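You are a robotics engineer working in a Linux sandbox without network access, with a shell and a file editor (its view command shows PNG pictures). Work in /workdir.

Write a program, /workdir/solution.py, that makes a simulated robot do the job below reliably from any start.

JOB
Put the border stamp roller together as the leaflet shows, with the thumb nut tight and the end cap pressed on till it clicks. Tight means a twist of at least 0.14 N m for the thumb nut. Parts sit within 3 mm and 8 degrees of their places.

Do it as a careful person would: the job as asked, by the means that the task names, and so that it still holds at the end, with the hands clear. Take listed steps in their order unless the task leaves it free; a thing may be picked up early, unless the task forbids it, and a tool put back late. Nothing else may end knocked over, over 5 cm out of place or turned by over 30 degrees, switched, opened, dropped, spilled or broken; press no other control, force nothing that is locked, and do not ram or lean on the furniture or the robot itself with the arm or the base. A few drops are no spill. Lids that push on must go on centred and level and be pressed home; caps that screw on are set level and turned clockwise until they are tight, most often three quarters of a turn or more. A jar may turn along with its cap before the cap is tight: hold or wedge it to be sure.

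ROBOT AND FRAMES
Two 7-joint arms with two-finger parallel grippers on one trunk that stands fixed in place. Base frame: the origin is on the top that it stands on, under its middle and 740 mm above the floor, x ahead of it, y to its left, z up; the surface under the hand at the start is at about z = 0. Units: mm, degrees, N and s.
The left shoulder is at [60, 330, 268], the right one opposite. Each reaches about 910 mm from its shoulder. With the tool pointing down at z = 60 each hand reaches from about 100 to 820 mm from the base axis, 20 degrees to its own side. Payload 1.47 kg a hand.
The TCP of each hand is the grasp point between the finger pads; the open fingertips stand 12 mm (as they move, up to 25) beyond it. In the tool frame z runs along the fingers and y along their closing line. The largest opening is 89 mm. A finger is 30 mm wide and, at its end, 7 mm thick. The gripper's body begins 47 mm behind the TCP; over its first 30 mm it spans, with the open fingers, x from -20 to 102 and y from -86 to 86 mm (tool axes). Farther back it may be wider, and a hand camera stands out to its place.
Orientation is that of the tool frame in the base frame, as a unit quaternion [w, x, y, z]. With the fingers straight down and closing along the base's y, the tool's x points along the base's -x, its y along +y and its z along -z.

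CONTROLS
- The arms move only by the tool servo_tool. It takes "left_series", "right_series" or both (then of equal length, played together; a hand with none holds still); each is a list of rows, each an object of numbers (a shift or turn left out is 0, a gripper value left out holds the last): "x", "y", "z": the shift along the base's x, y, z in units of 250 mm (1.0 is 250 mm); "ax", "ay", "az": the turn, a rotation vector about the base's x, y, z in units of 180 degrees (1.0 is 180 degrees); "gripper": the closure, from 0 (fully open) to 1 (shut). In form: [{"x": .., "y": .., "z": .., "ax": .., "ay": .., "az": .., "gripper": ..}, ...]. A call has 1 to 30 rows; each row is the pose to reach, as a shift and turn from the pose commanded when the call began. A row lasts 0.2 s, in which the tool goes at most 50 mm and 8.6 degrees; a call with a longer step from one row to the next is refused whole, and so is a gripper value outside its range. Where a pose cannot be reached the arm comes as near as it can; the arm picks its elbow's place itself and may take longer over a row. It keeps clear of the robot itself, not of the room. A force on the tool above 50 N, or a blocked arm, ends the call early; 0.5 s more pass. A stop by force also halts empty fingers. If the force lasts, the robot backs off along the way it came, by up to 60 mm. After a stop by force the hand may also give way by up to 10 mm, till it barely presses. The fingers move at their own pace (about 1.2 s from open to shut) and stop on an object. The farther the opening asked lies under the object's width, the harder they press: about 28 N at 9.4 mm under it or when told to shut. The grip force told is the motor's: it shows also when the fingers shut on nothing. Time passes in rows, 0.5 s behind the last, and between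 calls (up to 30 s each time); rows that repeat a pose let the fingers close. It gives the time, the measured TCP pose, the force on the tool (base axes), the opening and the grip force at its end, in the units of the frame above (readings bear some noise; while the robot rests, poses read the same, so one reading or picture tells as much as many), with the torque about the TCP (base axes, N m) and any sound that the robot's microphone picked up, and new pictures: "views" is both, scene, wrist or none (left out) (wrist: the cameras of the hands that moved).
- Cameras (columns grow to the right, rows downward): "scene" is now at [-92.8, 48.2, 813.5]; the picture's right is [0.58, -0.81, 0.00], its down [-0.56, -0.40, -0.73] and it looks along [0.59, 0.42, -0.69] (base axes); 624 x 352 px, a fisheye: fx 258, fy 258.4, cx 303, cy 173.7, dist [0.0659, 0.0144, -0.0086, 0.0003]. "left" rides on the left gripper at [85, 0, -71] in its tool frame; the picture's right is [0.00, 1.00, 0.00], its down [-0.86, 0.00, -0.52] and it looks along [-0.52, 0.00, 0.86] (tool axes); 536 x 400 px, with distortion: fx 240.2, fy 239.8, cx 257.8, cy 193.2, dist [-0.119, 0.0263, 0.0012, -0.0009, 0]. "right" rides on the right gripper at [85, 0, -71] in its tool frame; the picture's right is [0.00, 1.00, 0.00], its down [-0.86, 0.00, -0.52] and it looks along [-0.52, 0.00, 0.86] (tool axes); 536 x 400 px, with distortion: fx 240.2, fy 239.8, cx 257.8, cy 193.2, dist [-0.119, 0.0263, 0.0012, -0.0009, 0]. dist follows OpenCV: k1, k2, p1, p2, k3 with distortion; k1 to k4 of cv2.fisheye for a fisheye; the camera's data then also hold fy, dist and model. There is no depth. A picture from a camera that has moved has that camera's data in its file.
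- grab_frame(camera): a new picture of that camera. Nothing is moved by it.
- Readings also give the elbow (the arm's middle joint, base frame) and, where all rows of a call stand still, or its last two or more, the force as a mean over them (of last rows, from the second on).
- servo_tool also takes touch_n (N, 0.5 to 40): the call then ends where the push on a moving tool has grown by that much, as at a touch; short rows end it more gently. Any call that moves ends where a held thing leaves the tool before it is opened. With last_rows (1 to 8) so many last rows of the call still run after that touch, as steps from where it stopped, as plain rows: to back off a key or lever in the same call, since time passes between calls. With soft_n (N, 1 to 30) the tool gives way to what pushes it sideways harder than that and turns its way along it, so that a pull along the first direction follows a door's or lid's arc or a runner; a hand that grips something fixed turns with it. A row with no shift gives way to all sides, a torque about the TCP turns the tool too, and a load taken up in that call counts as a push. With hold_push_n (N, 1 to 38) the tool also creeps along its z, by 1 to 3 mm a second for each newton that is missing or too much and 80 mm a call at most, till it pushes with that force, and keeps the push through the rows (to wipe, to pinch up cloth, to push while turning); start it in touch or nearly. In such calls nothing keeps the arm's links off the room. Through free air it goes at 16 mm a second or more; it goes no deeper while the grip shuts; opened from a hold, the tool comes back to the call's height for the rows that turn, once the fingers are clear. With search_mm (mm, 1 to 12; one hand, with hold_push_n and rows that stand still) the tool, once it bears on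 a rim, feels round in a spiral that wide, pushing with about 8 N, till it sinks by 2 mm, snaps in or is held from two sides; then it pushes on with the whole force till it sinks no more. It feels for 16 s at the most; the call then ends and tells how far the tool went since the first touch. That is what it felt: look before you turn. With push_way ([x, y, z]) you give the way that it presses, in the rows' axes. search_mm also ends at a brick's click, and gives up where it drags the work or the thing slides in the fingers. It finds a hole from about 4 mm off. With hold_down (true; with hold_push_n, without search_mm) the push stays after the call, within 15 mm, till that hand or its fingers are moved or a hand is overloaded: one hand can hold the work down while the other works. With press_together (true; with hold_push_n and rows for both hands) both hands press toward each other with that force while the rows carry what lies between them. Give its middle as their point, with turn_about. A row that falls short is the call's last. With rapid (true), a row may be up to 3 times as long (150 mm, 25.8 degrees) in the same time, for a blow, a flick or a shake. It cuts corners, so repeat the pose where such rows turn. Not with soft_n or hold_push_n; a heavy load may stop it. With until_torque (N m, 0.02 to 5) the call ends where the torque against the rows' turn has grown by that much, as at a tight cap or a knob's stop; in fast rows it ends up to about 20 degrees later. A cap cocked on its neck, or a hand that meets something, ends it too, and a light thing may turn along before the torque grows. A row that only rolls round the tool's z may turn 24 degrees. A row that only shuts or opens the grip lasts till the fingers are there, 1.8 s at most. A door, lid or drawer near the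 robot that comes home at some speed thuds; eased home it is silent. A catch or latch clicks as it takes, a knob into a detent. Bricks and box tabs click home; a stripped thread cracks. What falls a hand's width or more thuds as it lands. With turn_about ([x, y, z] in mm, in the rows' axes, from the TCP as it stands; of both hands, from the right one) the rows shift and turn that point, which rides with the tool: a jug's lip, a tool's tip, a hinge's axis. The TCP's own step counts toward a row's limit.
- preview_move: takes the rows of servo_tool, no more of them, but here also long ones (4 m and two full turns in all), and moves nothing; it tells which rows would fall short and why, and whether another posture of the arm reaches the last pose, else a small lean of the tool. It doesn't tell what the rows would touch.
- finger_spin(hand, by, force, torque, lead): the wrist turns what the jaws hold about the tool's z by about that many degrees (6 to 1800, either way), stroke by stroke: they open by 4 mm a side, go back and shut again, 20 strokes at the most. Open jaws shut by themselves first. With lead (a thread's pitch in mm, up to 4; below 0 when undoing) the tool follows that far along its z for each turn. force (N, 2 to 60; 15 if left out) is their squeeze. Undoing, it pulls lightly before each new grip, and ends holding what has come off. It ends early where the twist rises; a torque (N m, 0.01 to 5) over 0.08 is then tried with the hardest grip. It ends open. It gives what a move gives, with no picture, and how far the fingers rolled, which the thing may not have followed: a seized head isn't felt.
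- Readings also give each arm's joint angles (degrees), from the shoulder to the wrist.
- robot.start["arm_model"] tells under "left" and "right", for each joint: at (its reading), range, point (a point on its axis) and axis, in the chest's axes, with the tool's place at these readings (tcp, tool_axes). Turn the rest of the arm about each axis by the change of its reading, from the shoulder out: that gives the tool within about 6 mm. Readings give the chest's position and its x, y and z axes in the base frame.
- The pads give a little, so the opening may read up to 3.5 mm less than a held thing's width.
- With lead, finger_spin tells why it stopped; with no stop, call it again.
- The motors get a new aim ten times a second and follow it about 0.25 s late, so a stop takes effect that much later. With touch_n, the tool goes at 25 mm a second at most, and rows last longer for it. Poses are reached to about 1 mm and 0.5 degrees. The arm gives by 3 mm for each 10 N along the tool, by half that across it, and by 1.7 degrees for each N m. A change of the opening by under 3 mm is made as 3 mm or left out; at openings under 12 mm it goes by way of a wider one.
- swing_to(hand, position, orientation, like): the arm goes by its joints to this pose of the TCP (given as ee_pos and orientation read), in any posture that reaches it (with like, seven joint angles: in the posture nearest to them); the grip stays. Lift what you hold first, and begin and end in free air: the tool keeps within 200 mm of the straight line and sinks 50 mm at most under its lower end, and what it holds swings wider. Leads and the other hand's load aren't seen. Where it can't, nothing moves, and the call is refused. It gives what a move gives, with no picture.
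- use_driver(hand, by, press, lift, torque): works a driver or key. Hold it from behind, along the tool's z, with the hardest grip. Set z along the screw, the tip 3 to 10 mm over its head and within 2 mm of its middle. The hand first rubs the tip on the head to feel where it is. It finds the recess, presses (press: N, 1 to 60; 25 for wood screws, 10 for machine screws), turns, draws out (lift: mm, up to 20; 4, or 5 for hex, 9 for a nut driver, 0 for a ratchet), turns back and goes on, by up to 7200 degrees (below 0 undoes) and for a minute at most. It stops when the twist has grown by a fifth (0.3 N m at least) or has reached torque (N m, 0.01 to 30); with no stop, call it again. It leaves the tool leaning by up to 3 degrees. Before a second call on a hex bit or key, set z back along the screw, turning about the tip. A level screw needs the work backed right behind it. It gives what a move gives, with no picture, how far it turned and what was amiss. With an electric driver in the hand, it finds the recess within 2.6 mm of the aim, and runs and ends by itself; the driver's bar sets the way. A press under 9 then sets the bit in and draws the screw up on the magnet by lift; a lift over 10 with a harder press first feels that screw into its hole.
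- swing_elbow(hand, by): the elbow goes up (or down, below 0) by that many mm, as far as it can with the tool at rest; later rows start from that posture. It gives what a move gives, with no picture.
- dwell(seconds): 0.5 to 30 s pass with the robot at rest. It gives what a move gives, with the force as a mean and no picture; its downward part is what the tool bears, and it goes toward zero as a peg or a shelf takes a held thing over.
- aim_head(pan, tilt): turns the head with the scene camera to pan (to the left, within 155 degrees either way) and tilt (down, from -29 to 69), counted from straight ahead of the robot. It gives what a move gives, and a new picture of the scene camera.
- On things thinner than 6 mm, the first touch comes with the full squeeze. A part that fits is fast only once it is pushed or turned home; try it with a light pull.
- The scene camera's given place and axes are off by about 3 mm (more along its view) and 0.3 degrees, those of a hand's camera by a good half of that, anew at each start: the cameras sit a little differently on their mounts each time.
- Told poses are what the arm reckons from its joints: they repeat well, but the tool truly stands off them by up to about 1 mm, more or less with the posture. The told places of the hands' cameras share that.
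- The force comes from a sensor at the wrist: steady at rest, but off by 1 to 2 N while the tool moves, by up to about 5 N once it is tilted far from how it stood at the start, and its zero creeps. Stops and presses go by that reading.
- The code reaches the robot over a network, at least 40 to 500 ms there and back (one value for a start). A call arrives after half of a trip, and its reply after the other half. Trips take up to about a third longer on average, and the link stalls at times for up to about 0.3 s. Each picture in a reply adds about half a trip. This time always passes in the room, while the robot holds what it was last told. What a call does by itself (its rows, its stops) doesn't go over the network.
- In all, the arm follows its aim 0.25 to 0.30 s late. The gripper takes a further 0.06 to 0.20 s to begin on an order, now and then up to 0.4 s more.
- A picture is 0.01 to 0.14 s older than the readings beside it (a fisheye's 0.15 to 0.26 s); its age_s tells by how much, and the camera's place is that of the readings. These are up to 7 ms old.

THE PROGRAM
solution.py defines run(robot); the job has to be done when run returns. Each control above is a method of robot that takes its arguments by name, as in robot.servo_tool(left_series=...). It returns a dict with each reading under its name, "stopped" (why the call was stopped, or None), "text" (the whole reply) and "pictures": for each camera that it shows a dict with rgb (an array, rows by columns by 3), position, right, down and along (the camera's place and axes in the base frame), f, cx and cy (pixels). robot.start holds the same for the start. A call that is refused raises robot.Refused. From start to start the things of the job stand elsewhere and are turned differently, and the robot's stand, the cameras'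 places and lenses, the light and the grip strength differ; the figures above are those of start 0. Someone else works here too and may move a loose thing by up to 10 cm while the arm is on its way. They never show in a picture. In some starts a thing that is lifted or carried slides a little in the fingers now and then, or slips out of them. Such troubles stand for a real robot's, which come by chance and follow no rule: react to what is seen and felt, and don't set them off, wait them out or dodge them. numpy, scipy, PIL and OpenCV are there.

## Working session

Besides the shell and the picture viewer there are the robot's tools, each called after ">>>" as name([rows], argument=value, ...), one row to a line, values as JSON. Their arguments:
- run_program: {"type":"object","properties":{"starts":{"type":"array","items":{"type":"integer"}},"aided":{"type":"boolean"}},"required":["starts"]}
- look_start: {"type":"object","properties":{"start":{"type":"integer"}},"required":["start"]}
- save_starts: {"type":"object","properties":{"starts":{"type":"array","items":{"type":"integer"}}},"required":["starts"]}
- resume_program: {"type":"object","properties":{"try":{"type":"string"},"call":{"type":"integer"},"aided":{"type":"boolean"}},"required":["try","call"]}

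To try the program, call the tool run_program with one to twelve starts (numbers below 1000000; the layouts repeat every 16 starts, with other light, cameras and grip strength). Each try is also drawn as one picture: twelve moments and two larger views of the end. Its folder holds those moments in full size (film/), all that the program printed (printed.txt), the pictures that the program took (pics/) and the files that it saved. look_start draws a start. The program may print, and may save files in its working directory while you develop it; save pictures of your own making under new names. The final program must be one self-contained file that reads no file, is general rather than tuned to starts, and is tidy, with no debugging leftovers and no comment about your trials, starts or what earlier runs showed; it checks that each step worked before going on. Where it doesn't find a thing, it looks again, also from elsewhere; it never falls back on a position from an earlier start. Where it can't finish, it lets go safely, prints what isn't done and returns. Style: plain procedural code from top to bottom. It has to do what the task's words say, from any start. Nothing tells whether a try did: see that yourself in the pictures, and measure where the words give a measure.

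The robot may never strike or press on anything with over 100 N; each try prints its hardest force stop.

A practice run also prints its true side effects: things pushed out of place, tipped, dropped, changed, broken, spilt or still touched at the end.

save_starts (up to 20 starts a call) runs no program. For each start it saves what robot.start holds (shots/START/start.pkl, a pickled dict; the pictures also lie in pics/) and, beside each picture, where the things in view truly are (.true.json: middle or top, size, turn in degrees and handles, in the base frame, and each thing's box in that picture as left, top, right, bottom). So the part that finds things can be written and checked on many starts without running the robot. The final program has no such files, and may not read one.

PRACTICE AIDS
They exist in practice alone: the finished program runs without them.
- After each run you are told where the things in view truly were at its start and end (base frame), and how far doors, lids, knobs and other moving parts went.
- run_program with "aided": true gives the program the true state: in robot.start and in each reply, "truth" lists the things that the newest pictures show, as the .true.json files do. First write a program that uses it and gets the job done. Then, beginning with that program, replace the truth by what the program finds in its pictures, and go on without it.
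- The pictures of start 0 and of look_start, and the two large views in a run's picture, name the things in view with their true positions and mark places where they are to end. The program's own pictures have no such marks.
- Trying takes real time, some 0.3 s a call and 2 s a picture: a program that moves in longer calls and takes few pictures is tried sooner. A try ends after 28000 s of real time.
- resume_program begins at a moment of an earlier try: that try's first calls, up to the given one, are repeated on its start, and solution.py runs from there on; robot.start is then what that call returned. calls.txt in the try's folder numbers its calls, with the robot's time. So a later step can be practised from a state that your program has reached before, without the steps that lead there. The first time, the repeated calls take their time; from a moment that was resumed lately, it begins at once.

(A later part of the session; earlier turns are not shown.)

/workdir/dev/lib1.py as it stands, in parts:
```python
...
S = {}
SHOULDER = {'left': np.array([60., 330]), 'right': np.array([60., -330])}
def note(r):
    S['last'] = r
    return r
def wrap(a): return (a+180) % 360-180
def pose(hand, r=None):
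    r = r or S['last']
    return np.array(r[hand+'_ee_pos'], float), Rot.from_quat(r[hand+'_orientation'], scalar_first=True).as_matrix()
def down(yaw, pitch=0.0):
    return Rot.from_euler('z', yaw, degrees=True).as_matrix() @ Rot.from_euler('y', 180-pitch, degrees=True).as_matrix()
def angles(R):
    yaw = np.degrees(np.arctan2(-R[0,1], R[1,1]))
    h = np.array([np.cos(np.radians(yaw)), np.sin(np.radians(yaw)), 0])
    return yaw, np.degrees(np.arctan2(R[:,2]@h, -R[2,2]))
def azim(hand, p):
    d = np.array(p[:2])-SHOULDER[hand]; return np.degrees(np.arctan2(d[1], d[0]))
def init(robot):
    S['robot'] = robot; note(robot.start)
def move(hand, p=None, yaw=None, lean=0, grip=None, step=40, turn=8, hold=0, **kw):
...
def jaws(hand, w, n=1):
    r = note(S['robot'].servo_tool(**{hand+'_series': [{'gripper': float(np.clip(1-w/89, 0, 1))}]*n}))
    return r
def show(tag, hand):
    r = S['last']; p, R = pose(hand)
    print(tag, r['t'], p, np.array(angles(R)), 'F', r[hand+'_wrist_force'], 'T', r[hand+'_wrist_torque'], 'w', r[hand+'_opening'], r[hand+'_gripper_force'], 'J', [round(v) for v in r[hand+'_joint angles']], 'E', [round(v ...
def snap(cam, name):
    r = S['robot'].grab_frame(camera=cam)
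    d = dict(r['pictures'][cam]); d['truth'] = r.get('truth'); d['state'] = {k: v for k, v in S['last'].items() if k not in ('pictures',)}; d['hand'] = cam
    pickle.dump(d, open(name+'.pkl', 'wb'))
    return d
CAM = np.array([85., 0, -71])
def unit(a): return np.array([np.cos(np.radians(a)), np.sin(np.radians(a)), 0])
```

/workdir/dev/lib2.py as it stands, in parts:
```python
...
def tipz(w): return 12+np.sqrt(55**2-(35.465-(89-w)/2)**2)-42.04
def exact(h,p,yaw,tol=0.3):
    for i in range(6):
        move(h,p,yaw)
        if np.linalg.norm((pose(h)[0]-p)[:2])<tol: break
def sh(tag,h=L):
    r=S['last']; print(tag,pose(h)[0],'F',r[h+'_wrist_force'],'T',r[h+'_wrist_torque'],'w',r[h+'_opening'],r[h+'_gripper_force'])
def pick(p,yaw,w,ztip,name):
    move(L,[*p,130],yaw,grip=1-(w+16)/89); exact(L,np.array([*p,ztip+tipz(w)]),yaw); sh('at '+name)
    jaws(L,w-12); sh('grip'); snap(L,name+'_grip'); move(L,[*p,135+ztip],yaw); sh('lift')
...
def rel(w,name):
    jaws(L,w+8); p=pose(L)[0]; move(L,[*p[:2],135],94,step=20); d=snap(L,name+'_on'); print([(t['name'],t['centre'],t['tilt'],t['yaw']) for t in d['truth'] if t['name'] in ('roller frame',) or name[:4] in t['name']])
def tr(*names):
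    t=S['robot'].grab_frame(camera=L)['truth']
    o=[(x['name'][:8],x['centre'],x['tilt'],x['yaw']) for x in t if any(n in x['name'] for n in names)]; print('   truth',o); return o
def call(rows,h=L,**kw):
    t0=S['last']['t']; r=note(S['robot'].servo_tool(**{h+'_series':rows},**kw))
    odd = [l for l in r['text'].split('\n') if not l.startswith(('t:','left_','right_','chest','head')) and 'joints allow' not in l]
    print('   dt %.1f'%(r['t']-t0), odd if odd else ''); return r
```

>>> resume_program(try="runs/006_start2", call=111, aided=true)

```text
start 2: the program ran to its end; ended at 270 s after 55 calls; force stops 0; side effects: roller nut is still touched; picture: runs/007_start2/film.png
truly, at the start (base frame, mm): roller frame middle [302.0, 214.0, 40.0], turned -86.0 degrees; green stamp wheel middle [208.0, 121.0, 7.0], turned -100.0 degrees; spacer middle [485.0, -154.0, 5.0], turned -28.0 degrees; yellow stamp wheel middle [456.0, 220.0, 7.0], turned 168.0 degrees; spacer middle [392.0, 198.0, 5.0], turned 127.0 degrees; blue stamp wheel middle [422.0, 112.0, 7.0], turned -147.0 degrees; ink roller middle [396.0, 29.0, 31.0], turned -7.0 degrees; thumb nut middle [392.0, 253.0, 9.0], turned 20.0 degrees; end cap middle [205.0, -85.0, 9.0], turned -139.0 degrees; peg board middle [347.0, -50.0, 18.0], turned -90.0 degrees; leaflet middle [623.0, 66.0, 133.0], turned -92.0 degrees; project board middle [337.0, -350.0, 6.0], turned -90.0 degrees
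truly, at the end (base frame, mm): roller frame middle [293.0, 215.0, 40.0], turned -80.0 degrees; green stamp wheel middle [308.0, 127.0, 13.0], turned -59.0 degrees; yellow stamp wheel middle [308.0, 127.0, 37.0], turned -135.0 degrees; blue stamp wheel middle [308.0, 127.0, 61.0], turned -99.0 degrees; ink roller middle [396.0, 29.0, 31.0], turned -7.0 degrees; thumb nut middle [391.0, 254.0, 120.0], turned 20.0 degrees; leaflet middle [623.0, 66.0, 133.0], turned -92.0 degrees; project board middle [337.0, -350.0, 6.0], turned -90.0 degrees; peg board middle [347.0, -50.0, 18.0], turned -90.0 degrees; leaflet middle [631.0, -470.0, 133.0], turned -90.0 degrees
2.2) bottom 80.3 [306.5 128.2 104.6] F [-0.2, 0.4, -0.2] T [-0.06, -0.02, 0.0] w 52.1 28.0
   dt 20.1 ['the left tool went since the first touch: [-0.6, -0.5, -0.1]']
  searched 53.6 [306.4 126.8  77.9] F [1.4, 1.9, 3.6] T [-0.07, -0.03, -0.03] w 52.1 28.2
  bottom 53.6 [306.4 126.8  77.9] F [1.4, 1.9, 3.6] T [-0.07, -0.03, -0.03] w 52.1 28.2
   truth [('roller f', [293.0, 215.0, 40.0], 0, -82.0), ('spacer', [306.0, 127.0, 49.0], 0, 63.0), ('spacer', [306.0, 126.0, 25.0], 0, 133.0)]
   ! ["stopped in row 3 (left hand): the force on the tool changed by as much as was asked; the commanded pose now lies on the row's line, as far along as the tool got"]
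m (1.4, 0) bottom 80.4 [308.  127.8 104.7] F [-0.1, 0.1, 0.3] T [-0.03, -0.02, -0.01] w 52.1 27.7
   dt 5.6 
  searched 79.4 [308.6 128.  103.7] F [-0.3, 0.2, -0.1] T [-0.03, -0.03, -0.01] w 52.1 27.6
  bottom 57.7 [308.  128.1  82. ] F [-0.2, 0.2, -0.2] T [-0.03, -0.02, -0.01] w 52.1 27.6
   truth [('roller f', [293.0, 215.0, 40.0], 0, -80.0), ('spacer', [308.0, 127.0, 49.0], 0, 64.0), ('spacer', [308.0, 127.0, 25.0], 0, 135.0)]
   ! ["stopped in row 4 (left hand): the force on the tool changed by as much as was asked; the commanded pose now lies on the row's line, as far along as the tool got"]
m (0, -1.4) bottom 79.8 [308.3 126.3 104.1] F [-0.2, 0.2, -0.2] T [-0.04, -0.02, 0.0] w 52.1 27.4
   dt 5.5 
  searched 78.5 [308.9 125.9 102.8] F [-0.1, 0.2, 0.0] T [-0.03, -0.01, -0.01] w 52.1 28.1
  bottom 57.9 [308.7 126.5  82.2] F [-0.2, 0.2, -0.2] T [-0.04, -0.04, 0.0] w 52.1 27.5
   truth [('roller f', [293.0, 214.0, 40.0], 0, -80.0), ('spacer', [309.0, 126.0, 49.0], 0, 64.0), ('spacer', [309.0, 126.0, 25.0], 0, 135.0)]
   ! ["stopped in row 7 (left hand): the force on the tool changed by as much as was asked; the commanded pose now lies on the row's line, as far along as the tool got"]
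m (-1, 1) bottom 68.2 [307.4 127.9  92.5] F [0.0, -0.2, 0.1] T [-0.03, -0.01, -0.01] w 52.1 28.2
   dt 5.5 
  searched 67.3 [308.2 128.1  91.6] F [-0.4, 0.2, -0.3] T [-0.05, -0.02, -0.01] w 52.1 28.2
  bottom 57.9 [308.1 128.2  82.2] F [0.2, -0.1, -0.1] T [-0.11, 0.0, -0.02] w 52.1 28.0
[('roller frame', [293.0, 215.0, 40.0], 0, -80.0), ('blue stamp wheel', [308.0, 127.0, 61.0], 0, -99.0)]
at thumb [392.3 253.3  29.7] F [-0.4, 0.3, 0.2] T [-0.05, -0.04, -0.01] w 44.0 0.0
grip [391.6 253.4  29. ] F [-0.4, 0.3, 0.0] T [-0.04, -0.04, -0.01] w 27.9 27.8
lift [390.9 254.  140.1] F [-0.4, 0.2, -0.4] T [-0.03, -0.05, -0.01] w 27.9 28.0
```

```bash
cd /workdir; cat $(ls -d runs/*/ | tail -1)printed.txt | grep -v 'stopped in row' | cut -c1-330 | head -62
```

```text
start [307.4 129.  110.2] F [0.0, 0.3, -0.3] T [-0.03, -0.01, -0.01] w 52.1 28.2
   truth [('roller f', [302.0, 215.0, 40.0], 0, -86.0), ('spacer', [309.0, 126.0, 49.0], 0, 60.0), ('spacer', [308.0, 126.0, 25.0], 0, 130.0)]
s (1.4, 0) bottom 80.8 [311.2 126.5 105.1] F [-0.3, 0.2, 0.3] T [-0.01, -0.01, -0.01] w 52.1 27.8
  searched 69.0 [310.2 127.2  93.3] F [-0.4, 0.2, 0.3] T [-0.02, 0.0, 0.0] w 52.1 27.9
  bottom 69.0 [310.3 127.   93.3] F [-0.3, 0.1, 0.3] T [-0.01, 0.0, 0.0] w 52.1 28.2
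  searched 53.7 [309.  126.2  78. ] F [-0.3, 0.2, 0.5] T [0.0, -0.02, -0.02] w 52.1 27.8
  bottom 53.7 [309.  126.2  78. ] F [-0.3, 0.2, 0.5] T [0.0, -0.02, -0.02] w 52.1 27.8
   truth [('roller f', [301.0, 215.0, 40.0], 0, -85.0), ('spacer', [309.0, 126.0, 49.0], 0, 60.0), ('spacer', [309.0, 126.0, 25.0], 0, 131.0)]
s (0, -1.4) bottom 68.3 [309.5 125.   92.6] F [0.0, 0.3, 0.0] T [-0.04, 0.01, -0.01] w 52.1 27.6
   dt 18.5 ['the left tool went since the first touch: [0.1, 0.0, -0.1]']
  searched 53.7 [309.2 125.2  78. ] F [0.7, 2.5, 4.4] T [-0.03, -0.03, -0.01] w 52.1 27.8
  bottom 53.7 [309.2 125.2  78. ] F [0.7, 2.5, 4.4] T [-0.03, -0.03, -0.01] w 52.1 27.8
   truth [('roller f', [289.0, 212.0, 40.0], 0, -77.0), ('spacer', [309.0, 125.0, 49.0], 0, 66.0), ('spacer', [309.0, 125.0, 25.0], 0, 138.0)]
s (-2.2, 2.2) bottom 80.3 [306.5 128.2 104.6] F [-0.2, 0.4, -0.2] T [-0.06, -0.02, 0.0] w 52.1 28.0
   dt 20.1 ['the left tool went since the first touch: [-0.6, -0.5, -0.1]']
  searched 53.6 [306.4 126.8  77.9] F [1.4, 1.9, 3.6] T [-0.07, -0.03, -0.03] w 52.1 28.2
  bottom 53.6 [306.4 126.8  77.9] F [1.4, 1.9, 3.6] T [-0.07, -0.03, -0.03] w 52.1 28.2
   truth [('roller f', [293.0, 215.0, 40.0], 0, -82.0), ('spacer', [306.0, 127.0, 49.0], 0, 63.0), ('spacer', [306.0, 126.0, 25.0], 0, 133.0)]
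m (1.4, 0) bottom 80.4 [308.  127.8 104.7] F [-0.1, 0.1, 0.3] T [-0.03, -0.02, -0.01] w 52.1 27.7
   dt 5.6 
  searched 79.4 [308.6 128.  103.7] F [-0.3, 0.2, -0.1] T [-0.03, -0.03, -0.01] w 52.1 27.6
  bottom 57.7 [308.  128.1  82. ] F [-0.2, 0.2, -0.2] T [-0.03, -0.02, -0.01] w 52.1 27.6
   truth [('roller f', [293.0, 215.0, 40.0], 0, -80.0), ('spacer', [308.0, 127.0, 49.0], 0, 64.0), ('spacer', [308.0, 127.0, 25.0], 0, 135.0)]
m (0, -1.4) bottom 79.8 [308.3 126.3 104.1] F [-0.2, 0.2, -0.2] T [-0.04, -0.02, 0.0] w 52.1 27.4
   dt 5.5 
  searched 78.5 [308.9 125.9 102.8] F [-0.1, 0.2, 0.0] T [-0.03, -0.01, -0.01] w 52.1 28.1
  bottom 57.9 [308.7 126.5  82.2] F [-0.2, 0.2, -0.2] T [-0.04, -0.04, 0.0] w 52.1 27.5
   truth [('roller f', [293.0, 214.0, 40.0], 0, -80.0), ('spacer', [309.0, 126.0, 49.0], 0, 64.0), ('spacer', [309.0, 126.0, 25.0], 0, 135.0)]
m (-1, 1) bottom 68.2 [307.4 127.9  92.5] F [0.0, -0.2, 0.1] T [-0.03, -0.01, -0.01] w 52.1 28.2
   dt 5.5 
  searched 67.3 [308.2 128.1  91.6] F [-0.4, 0.2, -0.3] T [-0.05, -0.02, -0.01] w 52.1 28.2
  bottom 57.9 [308.1 128.2  82.2] F [0.2, -0.1, -0.1] T [-0.11, 0.0, -0.02] w 52.1 28.0
[('roller frame', [293.0, 215.0, 40.0], 0, -80.0), ('blue stamp wheel', [308.0, 127.0, 61.0], 0, -99.0)]
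at thumb [392.3 253.3  29.7] F [-0.4, 0.3, 0.2] T [-0.05, -0.04, -0.01] w 44.0 0.0
grip [391.6 253.4  29. ] F [-0.4, 0.3, 0.0] T [-0.04, -0.04, -0.01] w 27.9 27.8
lift [390.9 254.  140.1] F [-0.4, 0.2, -0.4] T [-0.03, -0.05, -0.01] w 27.9 28.0
```

```bash
cd /workdir; cat > dev/e5.py <<'EOF'
def spiral(R=1.8):
    a=np.linspace(0,1,24); rr=R*np.sin(np.pi*a*0.95)**0.7
    call([dict(x=r*np.cos(6*np.pi*s)/250,y=r*np.sin(6*np.pi*s)/250,z=-(0.6+0.6*s)/250) for r,s in zip(rr,a)])
def ins(q,o,z0,z1,yaw,ok):
    exact(L,np.array([*q,z0+3+o]),yaw,0.45)
    for k in range(3):
        move(L,[*pose(L)[0][:2],z1+o],yaw,step=3,touch_n=3); z=pose(L)[0][2]-o; sh(f'bottom {z:.1f}')
        if z<ok: break
        spiral()
def roll(by,step,**kw):
    n=int(np.ceil(abs(by)/step))
    return call([dict(az=-by*(i+1)/n/180) for i in range(n)],**kw)
def run(robot):
    init(robot); sh('start')
    A=np.array([308.7,126.4])
    ins(A,2+tipz(52),81,55,94,58); rel(52,'blue')
    pick([391.5,253.5],45,28,5,'thumb')
    o=5+tipz(28)
    move(L,[*A,135],-80); ins(A,o,81,70,-80,80.5); show('nut',L); tr('nut','frame')
    for k in range(9):
        try: r=roll(150,20,hold_push_n=8,until_torque=0.06)
        except robot.Refused as e:
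            print(e); r=roll(150,8,hold_push_n=8,until_torque=0.06)
        show('turned',L); t=tr('nut','frame')
        if r['stopped'] or t[1][1][2]<=77: break
        if k%2:
            jaws(L,38); roll(-300,23); p=pose(L)[0]; jaws(L,0); show('regrip',L)
    for k in range(3):
        r=roll(25,2,hold_push_n=20,until_torque=0.1); show('tight',L); tr('nut','frame')
EOF
cat dev/lib1.py dev/lib2.py dev/e5.py > solution.py
```

```text
(no output)
```

>>> resume_program(try="runs/006_start2", call=111, aided=true)

```text
start 2: the program ran to its end; ended at 236 s after 51 calls; force stops 0; side effects: roller zigzag is still touched; roller nut is still touched; picture: runs/008_start2/film.png
truly, at the start (base frame, mm): roller frame middle [302.0, 214.0, 40.0], turned -86.0 degrees; green stamp wheel middle [208.0, 121.0, 7.0], turned -100.0 degrees; spacer middle [485.0, -154.0, 5.0], turned -28.0 degrees; yellow stamp wheel middle [456.0, 220.0, 7.0], turned 168.0 degrees; spacer middle [392.0, 198.0, 5.0], turned 127.0 degrees; blue stamp wheel middle [422.0, 112.0, 7.0], turned -147.0 degrees; ink roller middle [396.0, 29.0, 31.0], turned -7.0 degrees; thumb nut middle [392.0, 253.0, 9.0], turned 20.0 degrees; end cap middle [205.0, -85.0, 9.0], turned -139.0 degrees; peg board middle [347.0, -50.0, 18.0], turned -90.0 degrees; leaflet middle [623.0, 66.0, 133.0], turned -92.0 degrees; project board middle [337.0, -350.0, 6.0], turned -90.0 degrees
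truly, at the end (base frame, mm): roller frame middle [317.0, 212.0, 40.0], turned -92.0 degrees; green stamp wheel middle [314.0, 123.0, 13.0], turned -72.0 degrees; yellow stamp wheel middle [314.0, 123.0, 37.0], turned -152.0 degrees; blue stamp wheel middle [315.0, 123.0, 61.0], turned 52.0 degrees; ink roller middle [396.0, 29.0, 31.0], turned -7.0 degrees; thumb nut middle [315.0, 123.0, 81.0], turned 30.0 degrees; end cap middle [205.0, -85.0, 9.0], turned -139.0 degrees; peg board middle [347.0, -50.0, 18.0], turned -90.0 degrees; leaflet middle [623.0, 66.0, 133.0], turned -92.0 degrees; project board middle [337.0, -350.0, 6.0], turned -90.0 degrees; leaflet middle [631.0, -470.0, 133.0], turned -90.0 degrees
04.6 [309.6 126.3  99.1] [-19.92   0.02] F [-2.7, 2.7, 7.9] T [-0.02, 0.05, 0.02] w 27.6 27.8 J [44, -16, -5, 157, -2, 39, -159] E [42, 353, 564]
   truth [('roller f', [303.0, 215.0, 40.0], 0, -86.0), ('thumb nu', [310.0, 126.0, 82.0], 0, 15.0)]
   dt 3.5 
regrip 211.7 [309.1 126.7  96.4] [-79.86   0.34] F [0.4, 0.1, 0.1] T [-0.03, 0.02, -0.01] w 27.6 27.8 J [0, -20, 42, 157, 21, 40, 124] E [-4, 295, 557]
   dt 3.5 
turned 215.2 [309.8 125.5  95.7] [130.1  -0.1] F [-2.4, -0.9, 6.4] T [-0.05, 0.09, 0.02] w 27.6 28.1 J [23, -16, 17, 157, 7, 38, -16] E [26, 328, 564]
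   truth [('roller f', [303.0, 215.0, 40.0], 0, -86.0), ('thumb nu', [310.0, 126.0, 81.0], 0, -135.0)]
   dt 3.0 
turned 218.2 [309.8 125.8  95.2] [-19.58   0.38] F [-2.3, 3.1, 9.2] T [0.03, 0.06, 0.01] w 27.6 27.9 J [44, -15, -5, 157, -2, 37, -159] E [44, 352, 564]
   truth [('roller f', [303.0, 214.0, 40.0], 0, -85.0), ('thumb nu', [310.0, 125.0, 81.0], 0, 76.0)]
   dt 3.5 
regrip 225.0 [309.7 126.2  92.7] [-79.86   0.16] F [0.5, 0.2, 1.8] T [-0.03, -0.02, -0.01] w 27.6 27.2 J [1, -19, 40, 157, 19, 39, 125] E [4, 297, 558]
   dt 1.1 ['stopped in row 3 (left hand): the torque grew by the amount asked; the commanded pose is now the measured one']
turned 226.1 [309.5 125.8  92.7] [-93.56   0.16] F [-0.3, -0.9, 1.3] T [-0.05, 0.04, -0.01] w 27.6 28.0 J [4, -18, 38, 157, 18, 39, 112] E [7, 301, 559]
   truth [('roller f', [304.0, 214.0, 40.0], 0, -86.0), ('thumb nu', [310.0, 125.0, 81.0], 0, 62.0)]
   dt 6.4 
tight 232.5 [312.5 125.   92.3] [-118.5     0.27] F [-3.5, 4.3, 20.8] T [0.06, 0.08, 0.04] w 27.6 28.2 J [7, -17, 34, 157, 15, 38, 89] E [15, 306, 561]
   truth [('roller f', [310.0, 213.0, 40.0], 0, -89.0), ('thumb nu', [312.0, 124.0, 81.0], 0, 37.0)]
   dt 1.4 ['stopped in row 3 (left hand): the torque grew by the amount asked; the commanded pose is now the measured one']
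tight 233.9 [312.2 125.5  92.4] [-120.25    0.27] F [-1.0, 1.1, 1.6] T [0.0, 0.05, -0.03] w 27.6 27.7 J [8, -17, 33, 157, 15, 38, 87] E [14, 307, 561]
   truth [('roller f', [308.0, 213.0, 40.0], 0, -88.0), ('thumb nu', [312.0, 124.0, 81.0], 0, 35.0)]
   dt 1.9 ['stopped in row 4 (left hand): the torque grew by the amount asked; the commanded pose is now the measured one']
tight 235.8 [314.8 124.   92.5] [-125.59    0.36] F [-1.4, 0.7, 1.2] T [-0.04, -0.01, -0.02] w 27.6 27.8 J [8, -16, 33, 156, 14, 38, 83] E [19, 307, 562]
   truth [('roller f', [317.0, 212.0, 40.0], 0, -92.0), ('thumb nu', [314.0, 123.0, 81.0], 0, 30.0)]
```

```bash
cd /workdir; cat $(ls -d runs/*/ | tail -1)printed.txt | grep -v '^   ! ."stopped in row' | cut -c1-330 | head -52
```

```text
start [307.4 129.  110.2] F [0.0, 0.3, -0.3] T [-0.03, -0.01, -0.01] w 52.1 28.2
bottom 67.8 [308.7 126.4  92.1] F [-0.2, 0.3, -0.2] T [-0.04, -0.03, -0.01] w 52.1 27.9
   dt 5.5 
bottom 54.2 [309.7 126.5  78.5] F [-0.2, 0.3, -0.2] T [-0.03, -0.02, -0.01] w 52.1 28.2
[('roller frame', [301.0, 214.0, 40.0], 0, -84.0), ('blue stamp wheel', [310.0, 126.0, 61.0], 0, -99.0)]
at thumb [391.7 253.7  30. ] F [0.0, 0.3, 0.0] T [-0.04, 0.01, -0.01] w 44.0 0.1
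grip [391.7 253.7  30. ] F [-0.2, 0.4, 0.1] T [-0.04, 0.0, -0.01] w 27.9 27.8
lift [390.5 253.7 139.6] F [0.0, 0.2, 0.1] T [-0.03, 0.01, -0.02] w 27.9 28.3
bottom 75.3 [309.  126.1 105. ] F [-0.6, 0.0, 0.5] T [-0.11, -0.05, 0.0] w 27.9 28.2
nut 185.5 [309.  126.1 105. ] [-80.02   0.01] F [-0.6, 0.0, 0.5] T [-0.11, -0.05, 0.0] w 27.9 28.2 J [-5, -23, 46, 156, 25, 43, 121] E [-19, 285, 551]
   truth [('roller f', [300.0, 215.0, 40.0], 0, -84.0), ('thumb nu', [309.0, 126.0, 83.0], 0, -105.0)]
   dt 3.4 
turned 188.9 [309.7 126.5 104.5] [130.2    0.21] F [-2.5, 2.5, 7.3] T [0.01, 0.07, 0.02] w 27.6 27.5 J [20, -17, 20, 156, 9, 41, -18] E [16, 327, 562]
   truth [('roller f', [303.0, 215.0, 40.0], 0, -85.0), ('thumb nu', [310.0, 126.0, 83.0], 0, 105.0)]
   dt 2.6 
turned 191.5 [309.9 126.3 104. ] [-19.92   0.25] F [-2.6, 2.4, 9.2] T [0.04, 0.08, 0.02] w 27.6 27.9 J [42, -17, -4, 157, -2, 40, -160] E [37, 355, 564]
   truth [('roller f', [303.0, 215.0, 40.0], 0, -85.0), ('thumb nu', [310.0, 126.0, 83.0], 0, -45.0)]
   dt 3.5 
regrip 198.5 [309.3 126.4 100.3] [-79.7    0.16] F [0.4, -0.1, 0.2] T [-0.04, -0.01, -0.03] w 27.6 27.9 J [-2, -21, 43, 156, 22, 42, 123] E [-10, 292, 555]
   dt 3.6 
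turned 202.1 [309.8 126.1  99.6] [130.2   0. ] F [-2.2, 3.1, 9.8] T [0.02, 0.03, 0.02] w 27.6 27.6 J [22, -16, 18, 157, 8, 39, -16] E [21, 328, 563]
   truth [('roller f', [303.0, 215.0, 40.0], 0, -86.0), ('thumb nu', [310.0, 126.0, 82.0], 0, 165.0)]
   dt 2.5 
turned 204.6 [309.6 126.3  99.1] [-19.92   0.02] F [-2.7, 2.7, 7.9] T [-0.02, 0.05, 0.02] w 27.6 27.8 J [44, -16, -5, 157, -2, 39, -159] E [42, 353, 564]
   truth [('roller f', [303.0, 215.0, 40.0], 0, -86.0), ('thumb nu', [310.0, 126.0, 82.0], 0, 15.0)]
   dt 3.5 
regrip 211.7 [309.1 126.7  96.4] [-79.86   0.34] F [0.4, 0.1, 0.1] T [-0.03, 0.02, -0.01] w 27.6 27.8 J [0, -20, 42, 157, 21, 40, 124] E [-4, 295, 557]
   dt 3.5 
turned 215.2 [309.8 125.5  95.7] [130.1  -0.1] F [-2.4, -0.9, 6.4] T [-0.05, 0.09, 0.02] w 27.6 28.1 J [23, -16, 17, 157, 7, 38, -16] E [26, 328, 564]
   truth [('roller f', [303.0, 215.0, 40.0], 0, -86.0), ('thumb nu', [310.0, 126.0, 81.0], 0, -135.0)]
   dt 3.0 
turned 218.2 [309.8 125.8  95.2] [-19.58   0.38] F [-2.3, 3.1, 9.2] T [0.03, 0.06, 0.01] w 27.6 27.9 J [44, -15, -5, 157, -2, 37, -159] E [44, 352, 564]
   truth [('roller f', [303.0, 214.0, 40.0], 0, -85.0), ('thumb nu', [310.0, 125.0, 81.0], 0, 76.0)]
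   dt 3.5 
regrip 225.0 [309.7 126.2  92.7] [-79.86   0.16] F [0.5, 0.2, 1.8] T [-0.03, -0.02, -0.01] w 27.6 27.2 J [1, -19, 40, 157, 19, 39, 125] E [4, 297, 558]
   dt 1.1 ['stopped in row 3 (left hand): the torque grew by the amount asked; the commanded pose is now the measured one']
turned 226.1 [309.5 125.8  92.7] [-93.56   0.16] F [-0.3, -0.9, 1.3] T [-0.05, 0.04, -0.01] w 27.6 28.0 J [4, -18, 38, 157, 18, 39, 112] E [7, 301, 559]
   truth [('roller f', [304.0, 214.0, 40.0], 0, -86.0), ('thumb nu', [310.0, 125.0, 81.0], 0, 62.0)]
   dt 6.4 
tight 232.5 [312.5 125.   92.3] [-118.5     0.27] F [-3.5, 4.3, 20.8] T [0.06, 0.08, 0.04] w 27.6 28.2 J [7, -17, 34, 157, 15, 38, 89] E [15, 306, 561]
   truth [('roller f', [310.0, 213.0, 40.0], 0, -89.0), ('thumb nu', [312.0, 124.0, 81.0], 0, 37.0)]
   dt 1.4 ['stopped in row 3 (left hand): the torque grew by the amount asked; the commanded pose is now the measured one']
tight 233.9 [312.2 125.5  92.4] [-120.25    0.27] F [-1.0, 1.1, 1.6] T [0.0, 0.05, -0.03] w 27.6 27.7 J [8, -17, 33, 157, 15, 38, 87] E [14, 307, 561]
   truth [('roller f', [308.0, 213.0, 40.0], 0, -88.0), ('thumb nu', [312.0, 124.0, 81.0], 0, 35.0)]
   dt 1.9 ['stopped in row 4 (left hand): the torque grew by the amount asked; the commanded pose is now the measured one']
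tight 235.8 [314.8 124.   92.5] [-125.59    0.36] F [-1.4, 0.7, 1.2] T [-0.04, -0.01, -0.02] w 27.6 27.8 J [8, -16, 33, 156, 14, 38, 83] E [19, 307, 562]
   truth [('roller f', [317.0, 212.0, 40.0], 0, -92.0), ('thumb nu', [314.0, 123.0, 81.0], 0, 30.0)]
```

```bash
cd /workdir; cat > dev/e6.py <<'EOF'
def travel(p,yaw):
    "straight, pushed out from the arm's base"
    h=L; p=np.array(p,float); p0,R0=pose(h); y0,l0=angles(R0)
    j7=S['last'][h+'_joint angles'][6]
    u0=j7+wrap(y0-azim(h,p0)-180-j7); u1=wrap(yaw-azim(h,p)-180)
    f=np.linspace(0,1,400); P=p0+(p-p0)*f[:,None]
    d=P[:,:2]-SHOULDER[h]; r=np.linalg.norm(d,axis=1); rm=min(235,r[0],r[-1])
    P[:,:2]=SHOULDER[h]+d*(np.maximum(r,rm)/r)[:,None]
    Y=np.degrees(np.arctan2(d[:,1],d[:,0]))+180+u0+(u1-u0)*f
    c=np.r_[0,np.cumsum(np.maximum(np.linalg.norm(np.diff(P,axis=0),axis=1)/47,abs(np.diff(Y))/8.2))]
    n=int(np.ceil(c[-1]+1e-6)); s=np.linspace(0,c[-1],n+1)[1:]
    path=[(np.array([np.interp(t,c,P[:,k]) for k in range(3)]),down(np.interp(t,c,Y),l0*(1-t/c[-1]))) for t in s]
    while path:
        part,path=path[:20],path[20:]
        rows=[dict(zip(['x','y','z','ax','ay','az'],map(float,np.r_[(q-p0)/250,Rot.from_matrix(Q@R0.T).as_rotvec()/np.pi]))) for q,Q in part]
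        p0,R0=part[-1]
        r=note(S['robot'].servo_tool(left_series=rows))
        odd = [l for l in r['text'].split('\n') if not l.startswith(('t:','left_','right_','chest','head')) and 'joints allow' not in l]
        if odd: print(odd)
def run(robot):
    init(robot)
    move('right',[250,-520,340],angles(pose('right')[1])[0]-azim('right',pose('right')[0])-45+(40 if False else 0))
    T=robot.start['truth']; fy=T[0]['centre'][1]
    spots=[(270,20),(250,-230),(480,-230),(500,0),(500,230),(490,450)]+([(480,690),(230,720)] if fy>400 else [])
    if pose(L)[0][1]>150: spots=spots[::-1]
    seen={}
    for k,c in enumerate(spots):
        yaw=azim(L,c)+180; travel(np.r_[c,260]+85*unit(yaw),yaw); d=snap(L,f's{k}')
        for t in d['truth']: seen[(t['name'],t['centre'][0]//30 if t['name'] in('spacer','leaflet') else 0,t['centre'][1]//30 if t['name'] in('spacer','leaflet') else 0)]=t
    todo=[]
    for t in seen.values():
        c=np.array(t['centre'][:2])
        if t['name']=='roller frame': todo+=[('frame',c+89*unit(t['yaw'])[:2])]
        elif t['name'] not in ('leaflet','project board','peg board'): todo.append((t['name'].split()[0],c))
    k=0
    while todo:
        p,R=pose(L); cam=(p+R@CAM)[:2]
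        todo.sort(key=lambda a:np.linalg.norm(a[1]-cam)); n,c=todo.pop(0)
        best=None
        for off in (0,30,60):
            cc=c+off*unit(azim(L,c))[:2]
            for y in range(0,360,10):
                q=cc+85*unit(y)[:2]; r=np.linalg.norm(q-SHOULDER[L]); u=wrap(y-azim(L,q)-180)
                if 228<r<670 and abs(u)<158 and q[0]<490 and min(np.linalg.norm(cc-SHOULDER[L]),np.linalg.norm(q-SHOULDER['right'])-30)>140 and np.linalg.norm(q)>170:
                    cost=abs(u-S['last']['left_joint angles'][6])+off*20
                    if best is None or cost<best[0]: best=(cost,q,y)
        travel([*best[1],122],best[2]); snap(L,f'c{k}_{n}'); k+=1
    show('end',L); show('end','right')
EOF
cat dev/lib1.py dev/lib2.py dev/e6.py > solution.py
```

```text
(no output)
```

>>> run_program(starts=[0,1,3,5,6,7,10,15], aided=true)

```text
start 0: the program ran to its end; ended at 47 s after 35 calls; force stops 0; side effects: none; picture: runs/009_start0/film.png
truly, at the start (base frame, mm): roller frame middle [140.0, 554.0, 40.0], turned -21.0 degrees; green stamp wheel middle [367.0, 555.0, 7.0], turned -175.0 degrees; spacer middle [452.0, 398.0, 5.0], turned -15.0 degrees; yellow stamp wheel middle [357.0, 668.0, 7.0], turned -176.0 degrees; spacer middle [337.0, 439.0, 5.0], turned -145.0 degrees; blue stamp wheel middle [164.0, 436.0, 7.0], turned 28.0 degrees; ink roller middle [238.0, 201.0, 31.0], turned -162.0 degrees; thumb nut middle [415.0, 633.0, 9.0], turned 2.0 degrees; end cap middle [373.0, 185.0, 9.0], turned -21.0 degrees; leaflet middle [631.0, -120.0, 133.0], turned -90.0 degrees; project board middle [337.0, 0.0, 6.0], turned -90.0 degrees; peg board middle [347.0, 300.0, 18.0], turned -90.0 degrees
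truly, at the end (base frame, mm): roller frame middle [140.0, 554.0, 40.0], turned -21.0 degrees; green stamp wheel middle [367.0, 555.0, 7.0], turned -175.0 degrees; yellow stamp wheel middle [357.0, 668.0, 7.0], turned -176.0 degrees; blue stamp wheel middle [164.0, 436.0, 7.0], turned 28.0 degrees; ink roller middle [238.0, 201.0, 31.0], turned -162.0 degrees; thumb nut middle [415.0, 633.0, 9.0], turned 2.0 degrees; peg board middle [347.0, 300.0, 18.0], turned -90.0 degrees; leaflet middle [602.0, 581.0, 133.0], turned -89.0 degrees
end 46.3 [155.9 538.1 122.7] [109.79   0.23] F [0.0, 0.4, 0.0] T [-0.06, -0.01, 0.01] w 88.8 0.0 J [-41, -48, -28, 171, -24, 57, -117] E [-97, 224, 497]
end 46.3 [ 249.9 -520.2  339.8] [-84.73   0.15] F [-0.4, -0.1, 0.1] T [0.02, -0.05, 0.0] w 88.8 0.1 J [-6, -47, -24, 133, -17, 92, -119] E [-122, -331, 504]

start 1: the program ran to its end; ended at 43 s after 31 calls; force stops 0; side effects: none; picture: runs/009_start1/film.png
truly, at the start (base frame, mm): roller frame middle [259.0, 107.0, 40.0], turned -64.0 degrees; green stamp wheel middle [391.0, 151.0, 7.0], turned -151.0 degrees; spacer middle [484.0, -181.0, 15.0], turned 54.0 degrees; yellow stamp wheel middle [348.0, -45.0, 7.0], turned 4.0 degrees; spacer middle [362.0, -160.0, 15.0], turned 19.0 degrees; blue stamp wheel middle [471.0, 123.0, 7.0], turned -99.0 degrees; ink roller middle [230.0, -113.0, 31.0], turned 74.0 degrees; thumb nut middle [395.0, 70.0, 9.0], turned 153.0 degrees; peg board middle [416.0, -156.0, 18.0], turned -85.0 degrees; leaflet middle [631.0, 30.0, 133.0], turned -90.0 degrees; project board middle [337.0, -450.0, 6.0], turned -90.0 degrees
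truly, at the end (base frame, mm): roller frame middle [259.0, 107.0, 40.0], turned -64.0 degrees; green stamp wheel middle [391.0, 151.0, 7.0], turned -151.0 degrees; spacer middle [484.0, -181.0, 15.0], turned 54.0 degrees; yellow stamp wheel middle [348.0, -45.0, 7.0], turned 4.0 degrees; spacer middle [362.0, -160.0, 15.0], turned 19.0 degrees; blue stamp wheel middle [471.0, 123.0, 7.0], turned -99.0 degrees; ink roller middle [230.0, -113.0, 31.0], turned 74.0 degrees; thumb nut middle [395.0, 70.0, 9.0], turned 153.0 degrees; end cap middle [151.0, 5.0, 9.0], turned 114.0 degrees; project board middle [337.0, -450.0, 6.0], turned -90.0 degrees; peg board middle [416.0, -156.0, 18.0], turned -85.0 degrees
end 42.5 [165.4  88.1 122.6] [79.86 -0.15] F [0.0, -0.1, 0.2] T [0.02, 0.0, 0.0] w 88.7 0.0 J [41, -37, 28, 165, 22, 51, -50] E [-63, 403, 529]
end 42.5 [ 250.8 -519.6  339.9] [-61.02   0.2 ] F [0.0, 0.1, -0.4] T [-0.02, -0.02, 0.0] w 88.7 0.1 J [33, -67, -38, 130, -36, 108, -116] E [-135, -494, 423]

start 3: the program ran to its end; ended at 37 s after 32 calls; force stops 0; side effects: none; picture: runs/009_start3/film.png
truly, at the start (base frame, mm): roller frame middle [231.0, 255.0, 40.0], turned -125.0 degrees; green stamp wheel middle [423.0, 227.0, 7.0], turned -131.0 degrees; spacer middle [256.0, 109.0, 15.0], turned 175.0 degrees; yellow stamp wheel middle [437.0, 394.0, 7.0], turned -167.0 degrees; spacer middle [249.0, -155.0, 5.0], turned -143.0 degrees; blue stamp wheel middle [462.0, -61.0, 7.0], turned -166.0 degrees; ink roller middle [489.0, 26.0, 31.0], turned 46.0 degrees; thumb nut middle [328.0, 26.0, 19.0], turned 27.0 degrees; end cap middle [330.0, 71.0, 19.0], turned 109.0 degrees; peg board middle [256.0, 60.0, 18.0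], turned -101.0 degrees; leaflet middle [633.0, 111.0, 133.0], turned -90.0 degrees; project board middle [337.0, -350.0, 6.0], turned -90.0 degrees
truly, at the end (base frame, mm): roller frame middle [231.0, 255.0, 40.0], turned -125.0 degrees; green stamp wheel middle [423.0, 227.0, 7.0], turned -131.0 degrees; spacer middle [256.0, 109.0, 15.0], turned 175.0 degrees; yellow stamp wheel middle [437.0, 394.0, 7.0], turned -167.0 degrees; spacer middle [249.0, -155.0, 5.0], turned -143.0 degrees; blue stamp wheel middle [462.0, -61.0, 7.0], turned -166.0 degrees; ink roller middle [489.0, 26.0, 31.0], turned 46.0 degrees; thumb nut middle [328.0, 26.0, 19.0], turned 27.0 degrees; end cap middle [330.0, 71.0, 19.0], turned 109.0 degrees; peg board middle [256.0, 60.0, 18.0], turned -101.0 degrees; project board middle [337.0, -350.0, 6.0], turned -90.0 degrees; leaflet middle [633.0, 111.0, 133.0], turned -90.0 degrees
end 37.1 [292.6 -82.5 122. ] [60.  -0.2] F [-0.3, 0.2, 0.1] T [-0.02, -0.04, 0.0] w 88.8 0.0 J [38, 10, 23, 125, -5, 46, -56] E [123, 255, 549]
end 37.1 [ 249.8 -519.9  340.1] [-84.73  -0.01] F [-0.1, 0.5, 0.0] T [-0.07, 0.0, -0.01] w 88.8 0.1 J [-3, -48, -26, 132, -19, 92, -117] E [-127, -344, 499]

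start 5: the program ran to its end; ended at 39 s after 35 calls; force stops 0; side effects: none; picture: runs/009_start5/film.png
truly, at the start (base frame, mm): roller frame middle [253.0, 697.0, 40.0], turned -89.0 degrees; green stamp wheel middle [262.0, 517.0, 7.0], turned 176.0 degrees; spacer middle [204.0, 508.0, 5.0], turned -3.0 degrees; yellow stamp wheel middle [428.0, 678.0, 7.0], turned -72.0 degrees; spacer middle [301.0, 243.0, 5.0], turned 45.0 degrees; blue stamp wheel middle [350.0, 627.0, 7.0], turned 87.0 degrees; ink roller middle [191.0, 462.0, 31.0], turned -121.0 degrees; thumb nut middle [515.0, 292.0, 9.0], turned -174.0 degrees; leaflet middle [631.0, -70.0, 133.0], turned -90.0 degrees; project board middle [337.0, 50.0, 6.0], turned -90.0 degrees
truly, at the end (base frame, mm): roller frame middle [253.0, 697.0, 40.0], turned -89.0 degrees; green stamp wheel middle [262.0, 517.0, 7.0], turned 176.0 degrees; spacer middle [204.0, 508.0, 5.0], turned -3.0 degrees; yellow stamp wheel middle [428.0, 678.0, 7.0], turned -72.0 degrees; blue stamp wheel middle [350.0, 627.0, 7.0], turned 87.0 degrees; thumb nut middle [515.0, 292.0, 9.0], turned -174.0 degrees; leaflet middle [632.0, 536.0, 133.0], turned -90.0 degrees; peg board middle [347.0, 350.0, 18.0], turned -90.0 degrees
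end 38.5 [361.9 733.5 122.1] [140.01   0.11] F [-0.2, -0.1, 0.2] T [0.02, -0.03, 0.0] w 88.9 0.0 J [-19, 17, -36, 118, 13, 49, -103] E [169, 400, 536]
end 38.5 [ 249.7 -519.9  339.6] [-85.87   0.08] F [-0.1, 0.0, 0.1] T [0.01, -0.01, 0.0] w 88.9 0.0 J [-1, -48, -26, 132, -20, 93, -115] E [-129, -349, 497]

start 6: the program ran to its end; ended at 35 s after 31 calls; force stops 0; side effects: none; picture: runs/009_start6/film.png
truly, at the start (base frame, mm): roller frame middle [207.0, -51.0, 40.0], turned 176.0 degrees; green stamp wheel middle [225.0, 152.0, 7.0], turned -43.0 degrees; spacer middle [409.0, 140.0, 5.0], turned -4.0 degrees; yellow stamp wheel middle [444.0, 66.0, 7.0], turned -83.0 degrees; spacer middle [236.0, -177.0, 5.0], turned -152.0 degrees; blue stamp wheel middle [331.0, 94.0, 7.0], turned 105.0 degrees; ink roller middle [318.0, 18.0, 31.0], turned 82.0 degrees; thumb nut middle [414.0, -96.0, 14.0], turned 5.0 degrees; end cap middle [201.0, -226.0, 9.0], turned -38.0 degrees; peg board middle [368.0, -169.0, 18.0], turned -89.0 degrees; leaflet middle [631.0, 30.0, 133.0], turned -90.0 degrees; project board middle [337.0, -450.0, 6.0], turned -90.0 degrees
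truly, at the end (base frame, mm): roller frame middle [207.0, -51.0, 40.0], turned 176.0 degrees; green stamp wheel middle [225.0, 152.0, 7.0], turned -43.0 degrees; spacer middle [409.0, 140.0, 5.0], turned -4.0 degrees; yellow stamp wheel middle [444.0, 66.0, 7.0], turned -83.0 degrees; blue stamp wheel middle [331.0, 94.0, 7.0], turned 105.0 degrees; ink roller middle [318.0, 18.0, 31.0], turned 82.0 degrees; project board middle [337.0, -450.0, 6.0], turned -90.0 degrees; leaflet middle [631.0, 30.0, 133.0], turned -90.0 degrees; peg board middle [368.0, -169.0, 18.0], turned -89.0 degrees
end 34.8 [267.2 225.1 121.4] [59.75 -0.61] F [0.0, -0.4, -0.1] T [0.05, 0.01, 0.0] w 88.9 0.0 J [20, -43, 7, 171, 7, 52, -99] E [-94, 380, 518]
end 34.8 [ 249.4 -519.8  339.7] [-59.33   0.16] F [0.0, 0.1, 0.3] T [-0.01, 0.0, 0.0] w 88.9 0.0 J [32, -67, -38, 130, -36, 108, -118] E [-136, -493, 422]

start 7: the program ran to its end; ended at 44 s after 32 calls; force stops 0; side effects: none; picture: runs/009_start7/film.png
truly, at the start (base frame, mm): roller frame middle [196.0, 212.0, 40.0], turned -179.0 degrees; green stamp wheel middle [145.0, -7.0, 7.0], turned 168.0 degrees; spacer middle [439.0, -117.0, 5.0], turned 0.0 degrees; yellow stamp wheel middle [369.0, 160.0, 7.0], turned -53.0 degrees; spacer middle [259.0, 52.0, 5.0], turned 115.0 degrees; blue stamp wheel middle [408.0, 20.0, 7.0], turned 91.0 degrees; ink roller middle [265.0, -205.0, 31.0], turned 13.0 degrees; thumb nut middle [347.0, 269.0, 9.0], turned 169.0 degrees; end cap middle [326.0, 61.0, 9.0], turned 43.0 degrees; leaflet middle [578.0, 99.0, 133.0], turned -90.0 degrees; peg board middle [297.0, -100.0, 18.0], turned -90.0 degrees; project board middle [287.0, -400.0, 6.0], turned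 -90.0 degrees
truly, at the end (base frame, mm): roller frame middle [196.0, 212.0, 40.0], turned -179.0 degrees; green stamp wheel middle [145.0, -7.0, 7.0], turned 168.0 degrees; spacer middle [439.0, -117.0, 5.0], turned 0.0 degrees; yellow stamp wheel middle [369.0, 160.0, 7.0], turned -53.0 degrees; blue stamp wheel middle [408.0, 20.0, 7.0], turned 91.0 degrees; ink roller middle [265.0, -205.0, 31.0], turned 13.0 degrees; thumb nut middle [347.0, 269.0, 9.0], turned 169.0 degrees; leaflet middle [578.0, 99.0, 133.0], turned -90.0 degrees; project board middle [287.0, -400.0, 6.0], turned -90.0 degrees; peg board middle [297.0, -100.0, 18.0], turned -90.0 degrees; leaflet middle [581.0, -520.0, 133.0], turned -90.0 degrees
end 43.5 [434.3 216.  121.5] [39.73 -0.07] F [-0.3, -0.4, 0.1] T [0.06, -0.04, 0.01] w 88.8 0.0 J [64, -8, -47, 142, -8, 44, -117] E [92, 352, 563]
end 43.5 [ 250.1 -520.2  339.5] [-78.55   0.09] F [0.2, 0.1, 0.0] T [-0.01, 0.03, 0.0] w 88.8 0.1 J [20, -58, -35, 131, -30, 100, -108] E [-144, -434, 458]

start 10: the program ran to its end; ended at 40 s after 32 calls; force stops 0; side effects: none; picture: runs/009_start10/film.png
truly, at the start (base frame, mm): roller frame middle [319.0, 169.0, 40.0], turned -94.0 degrees; green stamp wheel middle [440.0, 224.0, 7.0], turned -146.0 degrees; spacer middle [208.0, -85.0, 5.0], turned 82.0 degrees; yellow stamp wheel middle [285.0, 383.0, 7.0], turned 64.0 degrees; spacer middle [437.0, -77.0, 15.0], turned 75.0 degrees; blue stamp wheel middle [224.0, 53.0, 7.0], turned 7.0 degrees; ink roller middle [404.0, -136.0, 31.0], turned 31.0 degrees; thumb nut middle [396.0, 128.0, 9.0], turned 159.0 degrees; end cap middle [481.0, 25.0, 9.0], turned -86.0 degrees; peg board middle [359.0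, -37.0, 18.0], turned -90.0 degrees; project board middle [337.0, -350.0, 6.0], turned -90.0 degrees; leaflet middle [631.0, 130.0, 133.0], turned -90.0 degrees; leaflet middle [631.0, -470.0, 133.0], turned -90.0 degrees
truly, at the end (base frame, mm): roller frame middle [319.0, 169.0, 40.0], turned -94.0 degrees; green stamp wheel middle [440.0, 224.0, 7.0], turned -146.0 degrees; spacer middle [208.0, -85.0, 5.0], turned 82.0 degrees; yellow stamp wheel middle [285.0, 383.0, 7.0], turned 64.0 degrees; blue stamp wheel middle [224.0, 53.0, 7.0], turned 7.0 degrees; ink roller middle [404.0, -136.0, 31.0], turned 31.0 degrees; thumb nut middle [396.0, 128.0, 9.0], turned 159.0 degrees; project board middle [337.0, -350.0, 6.0], turned -90.0 degrees
end 40.1 [255.6 464.4 121.9] [110.2    0.03] F [-0.2, -0.4, -0.2] T [0.07, -0.02, 0.0] w 88.8 0.2 J [-3, -48, -35, 168, -31, 58, -81] E [-130, 351, 496]
end 40.1 [ 251.2 -519.5  339.8] [-68.81   0.13] F [0.0, -0.1, 0.0] T [0.02, 0.0, 0.0] w 88.8 0.0 J [30, -65, -38, 130, -35, 106, -110] E [-137, -482, 431]

start 15: the program ran to its end; ended at 45 s after 32 calls; force stops 0; side effects: none; picture: runs/009_start15/film.png
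truly, at the start (base frame, mm): roller frame middle [231.0, 104.0, 40.0], turned 17.0 degrees; green stamp wheel middle [438.0, 339.0, 7.0], turned 140.0 degrees; spacer middle [120.0, -79.0, 5.0], turned -72.0 degrees; yellow stamp wheel middle [444.0, 167.0, 7.0], turned -93.0 degrees; spacer middle [411.0, -76.0, 15.0], turned 32.0 degrees; blue stamp wheel middle [310.0, 281.0, 7.0], turned 166.0 degrees; ink roller middle [277.0, -141.0, 14.0], turned -174.0 degrees; thumb nut middle [460.0, -153.0, 9.0], turned 137.0 degrees; end cap middle [448.0, 78.0, 9.0], turned 168.0 degrees; peg board middle [348.0, -35.0, 18.0], turned -86.0 degrees; project board middle [337.0, -350.0, 6.0], turned -90.0 degrees; leaflet middle [631.0, 130.0, 133.0], turned -90.0 degrees; leaflet middle [631.0, -470.0, 133.0], turned -90.0 degrees
truly, at the end (base frame, mm): roller frame middle [231.0, 104.0, 40.0], turned 17.0 degrees; green stamp wheel middle [438.0, 339.0, 7.0], turned 140.0 degrees; spacer middle [120.0, -79.0, 5.0], turned -72.0 degrees; yellow stamp wheel middle [444.0, 167.0, 7.0], turned -93.0 degrees; blue stamp wheel middle [310.0, 281.0, 7.0], turned 166.0 degrees; ink roller middle [277.0, -141.0, 14.0], turned -174.0 degrees; thumb nut middle [460.0, -153.0, 9.0], turned 137.0 degrees; leaflet middle [631.0, 130.0, 133.0], turned -90.0 degrees; project board middle [337.0, -350.0, 6.0], turned -90.0 degrees
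end 44.9 [395.5 412.9 122.2] [120.25   0.33] F [-0.3, 0.3, 0.4] T [-0.05, -0.05, -0.01] w 88.8 0.1 J [7, -16, -21, 151, -8, 43, -67] E [31, 352, 563]
end 44.9 [ 250.1 -520.1  339.8] [-72.02   0.  ] F [0.1, 0.1, -0.2] T [-0.01, 0.01, 0.0] w 88.8 0.0 J [12, -54, -33, 131, -26, 97, -120] E [-141, -403, 475]
```

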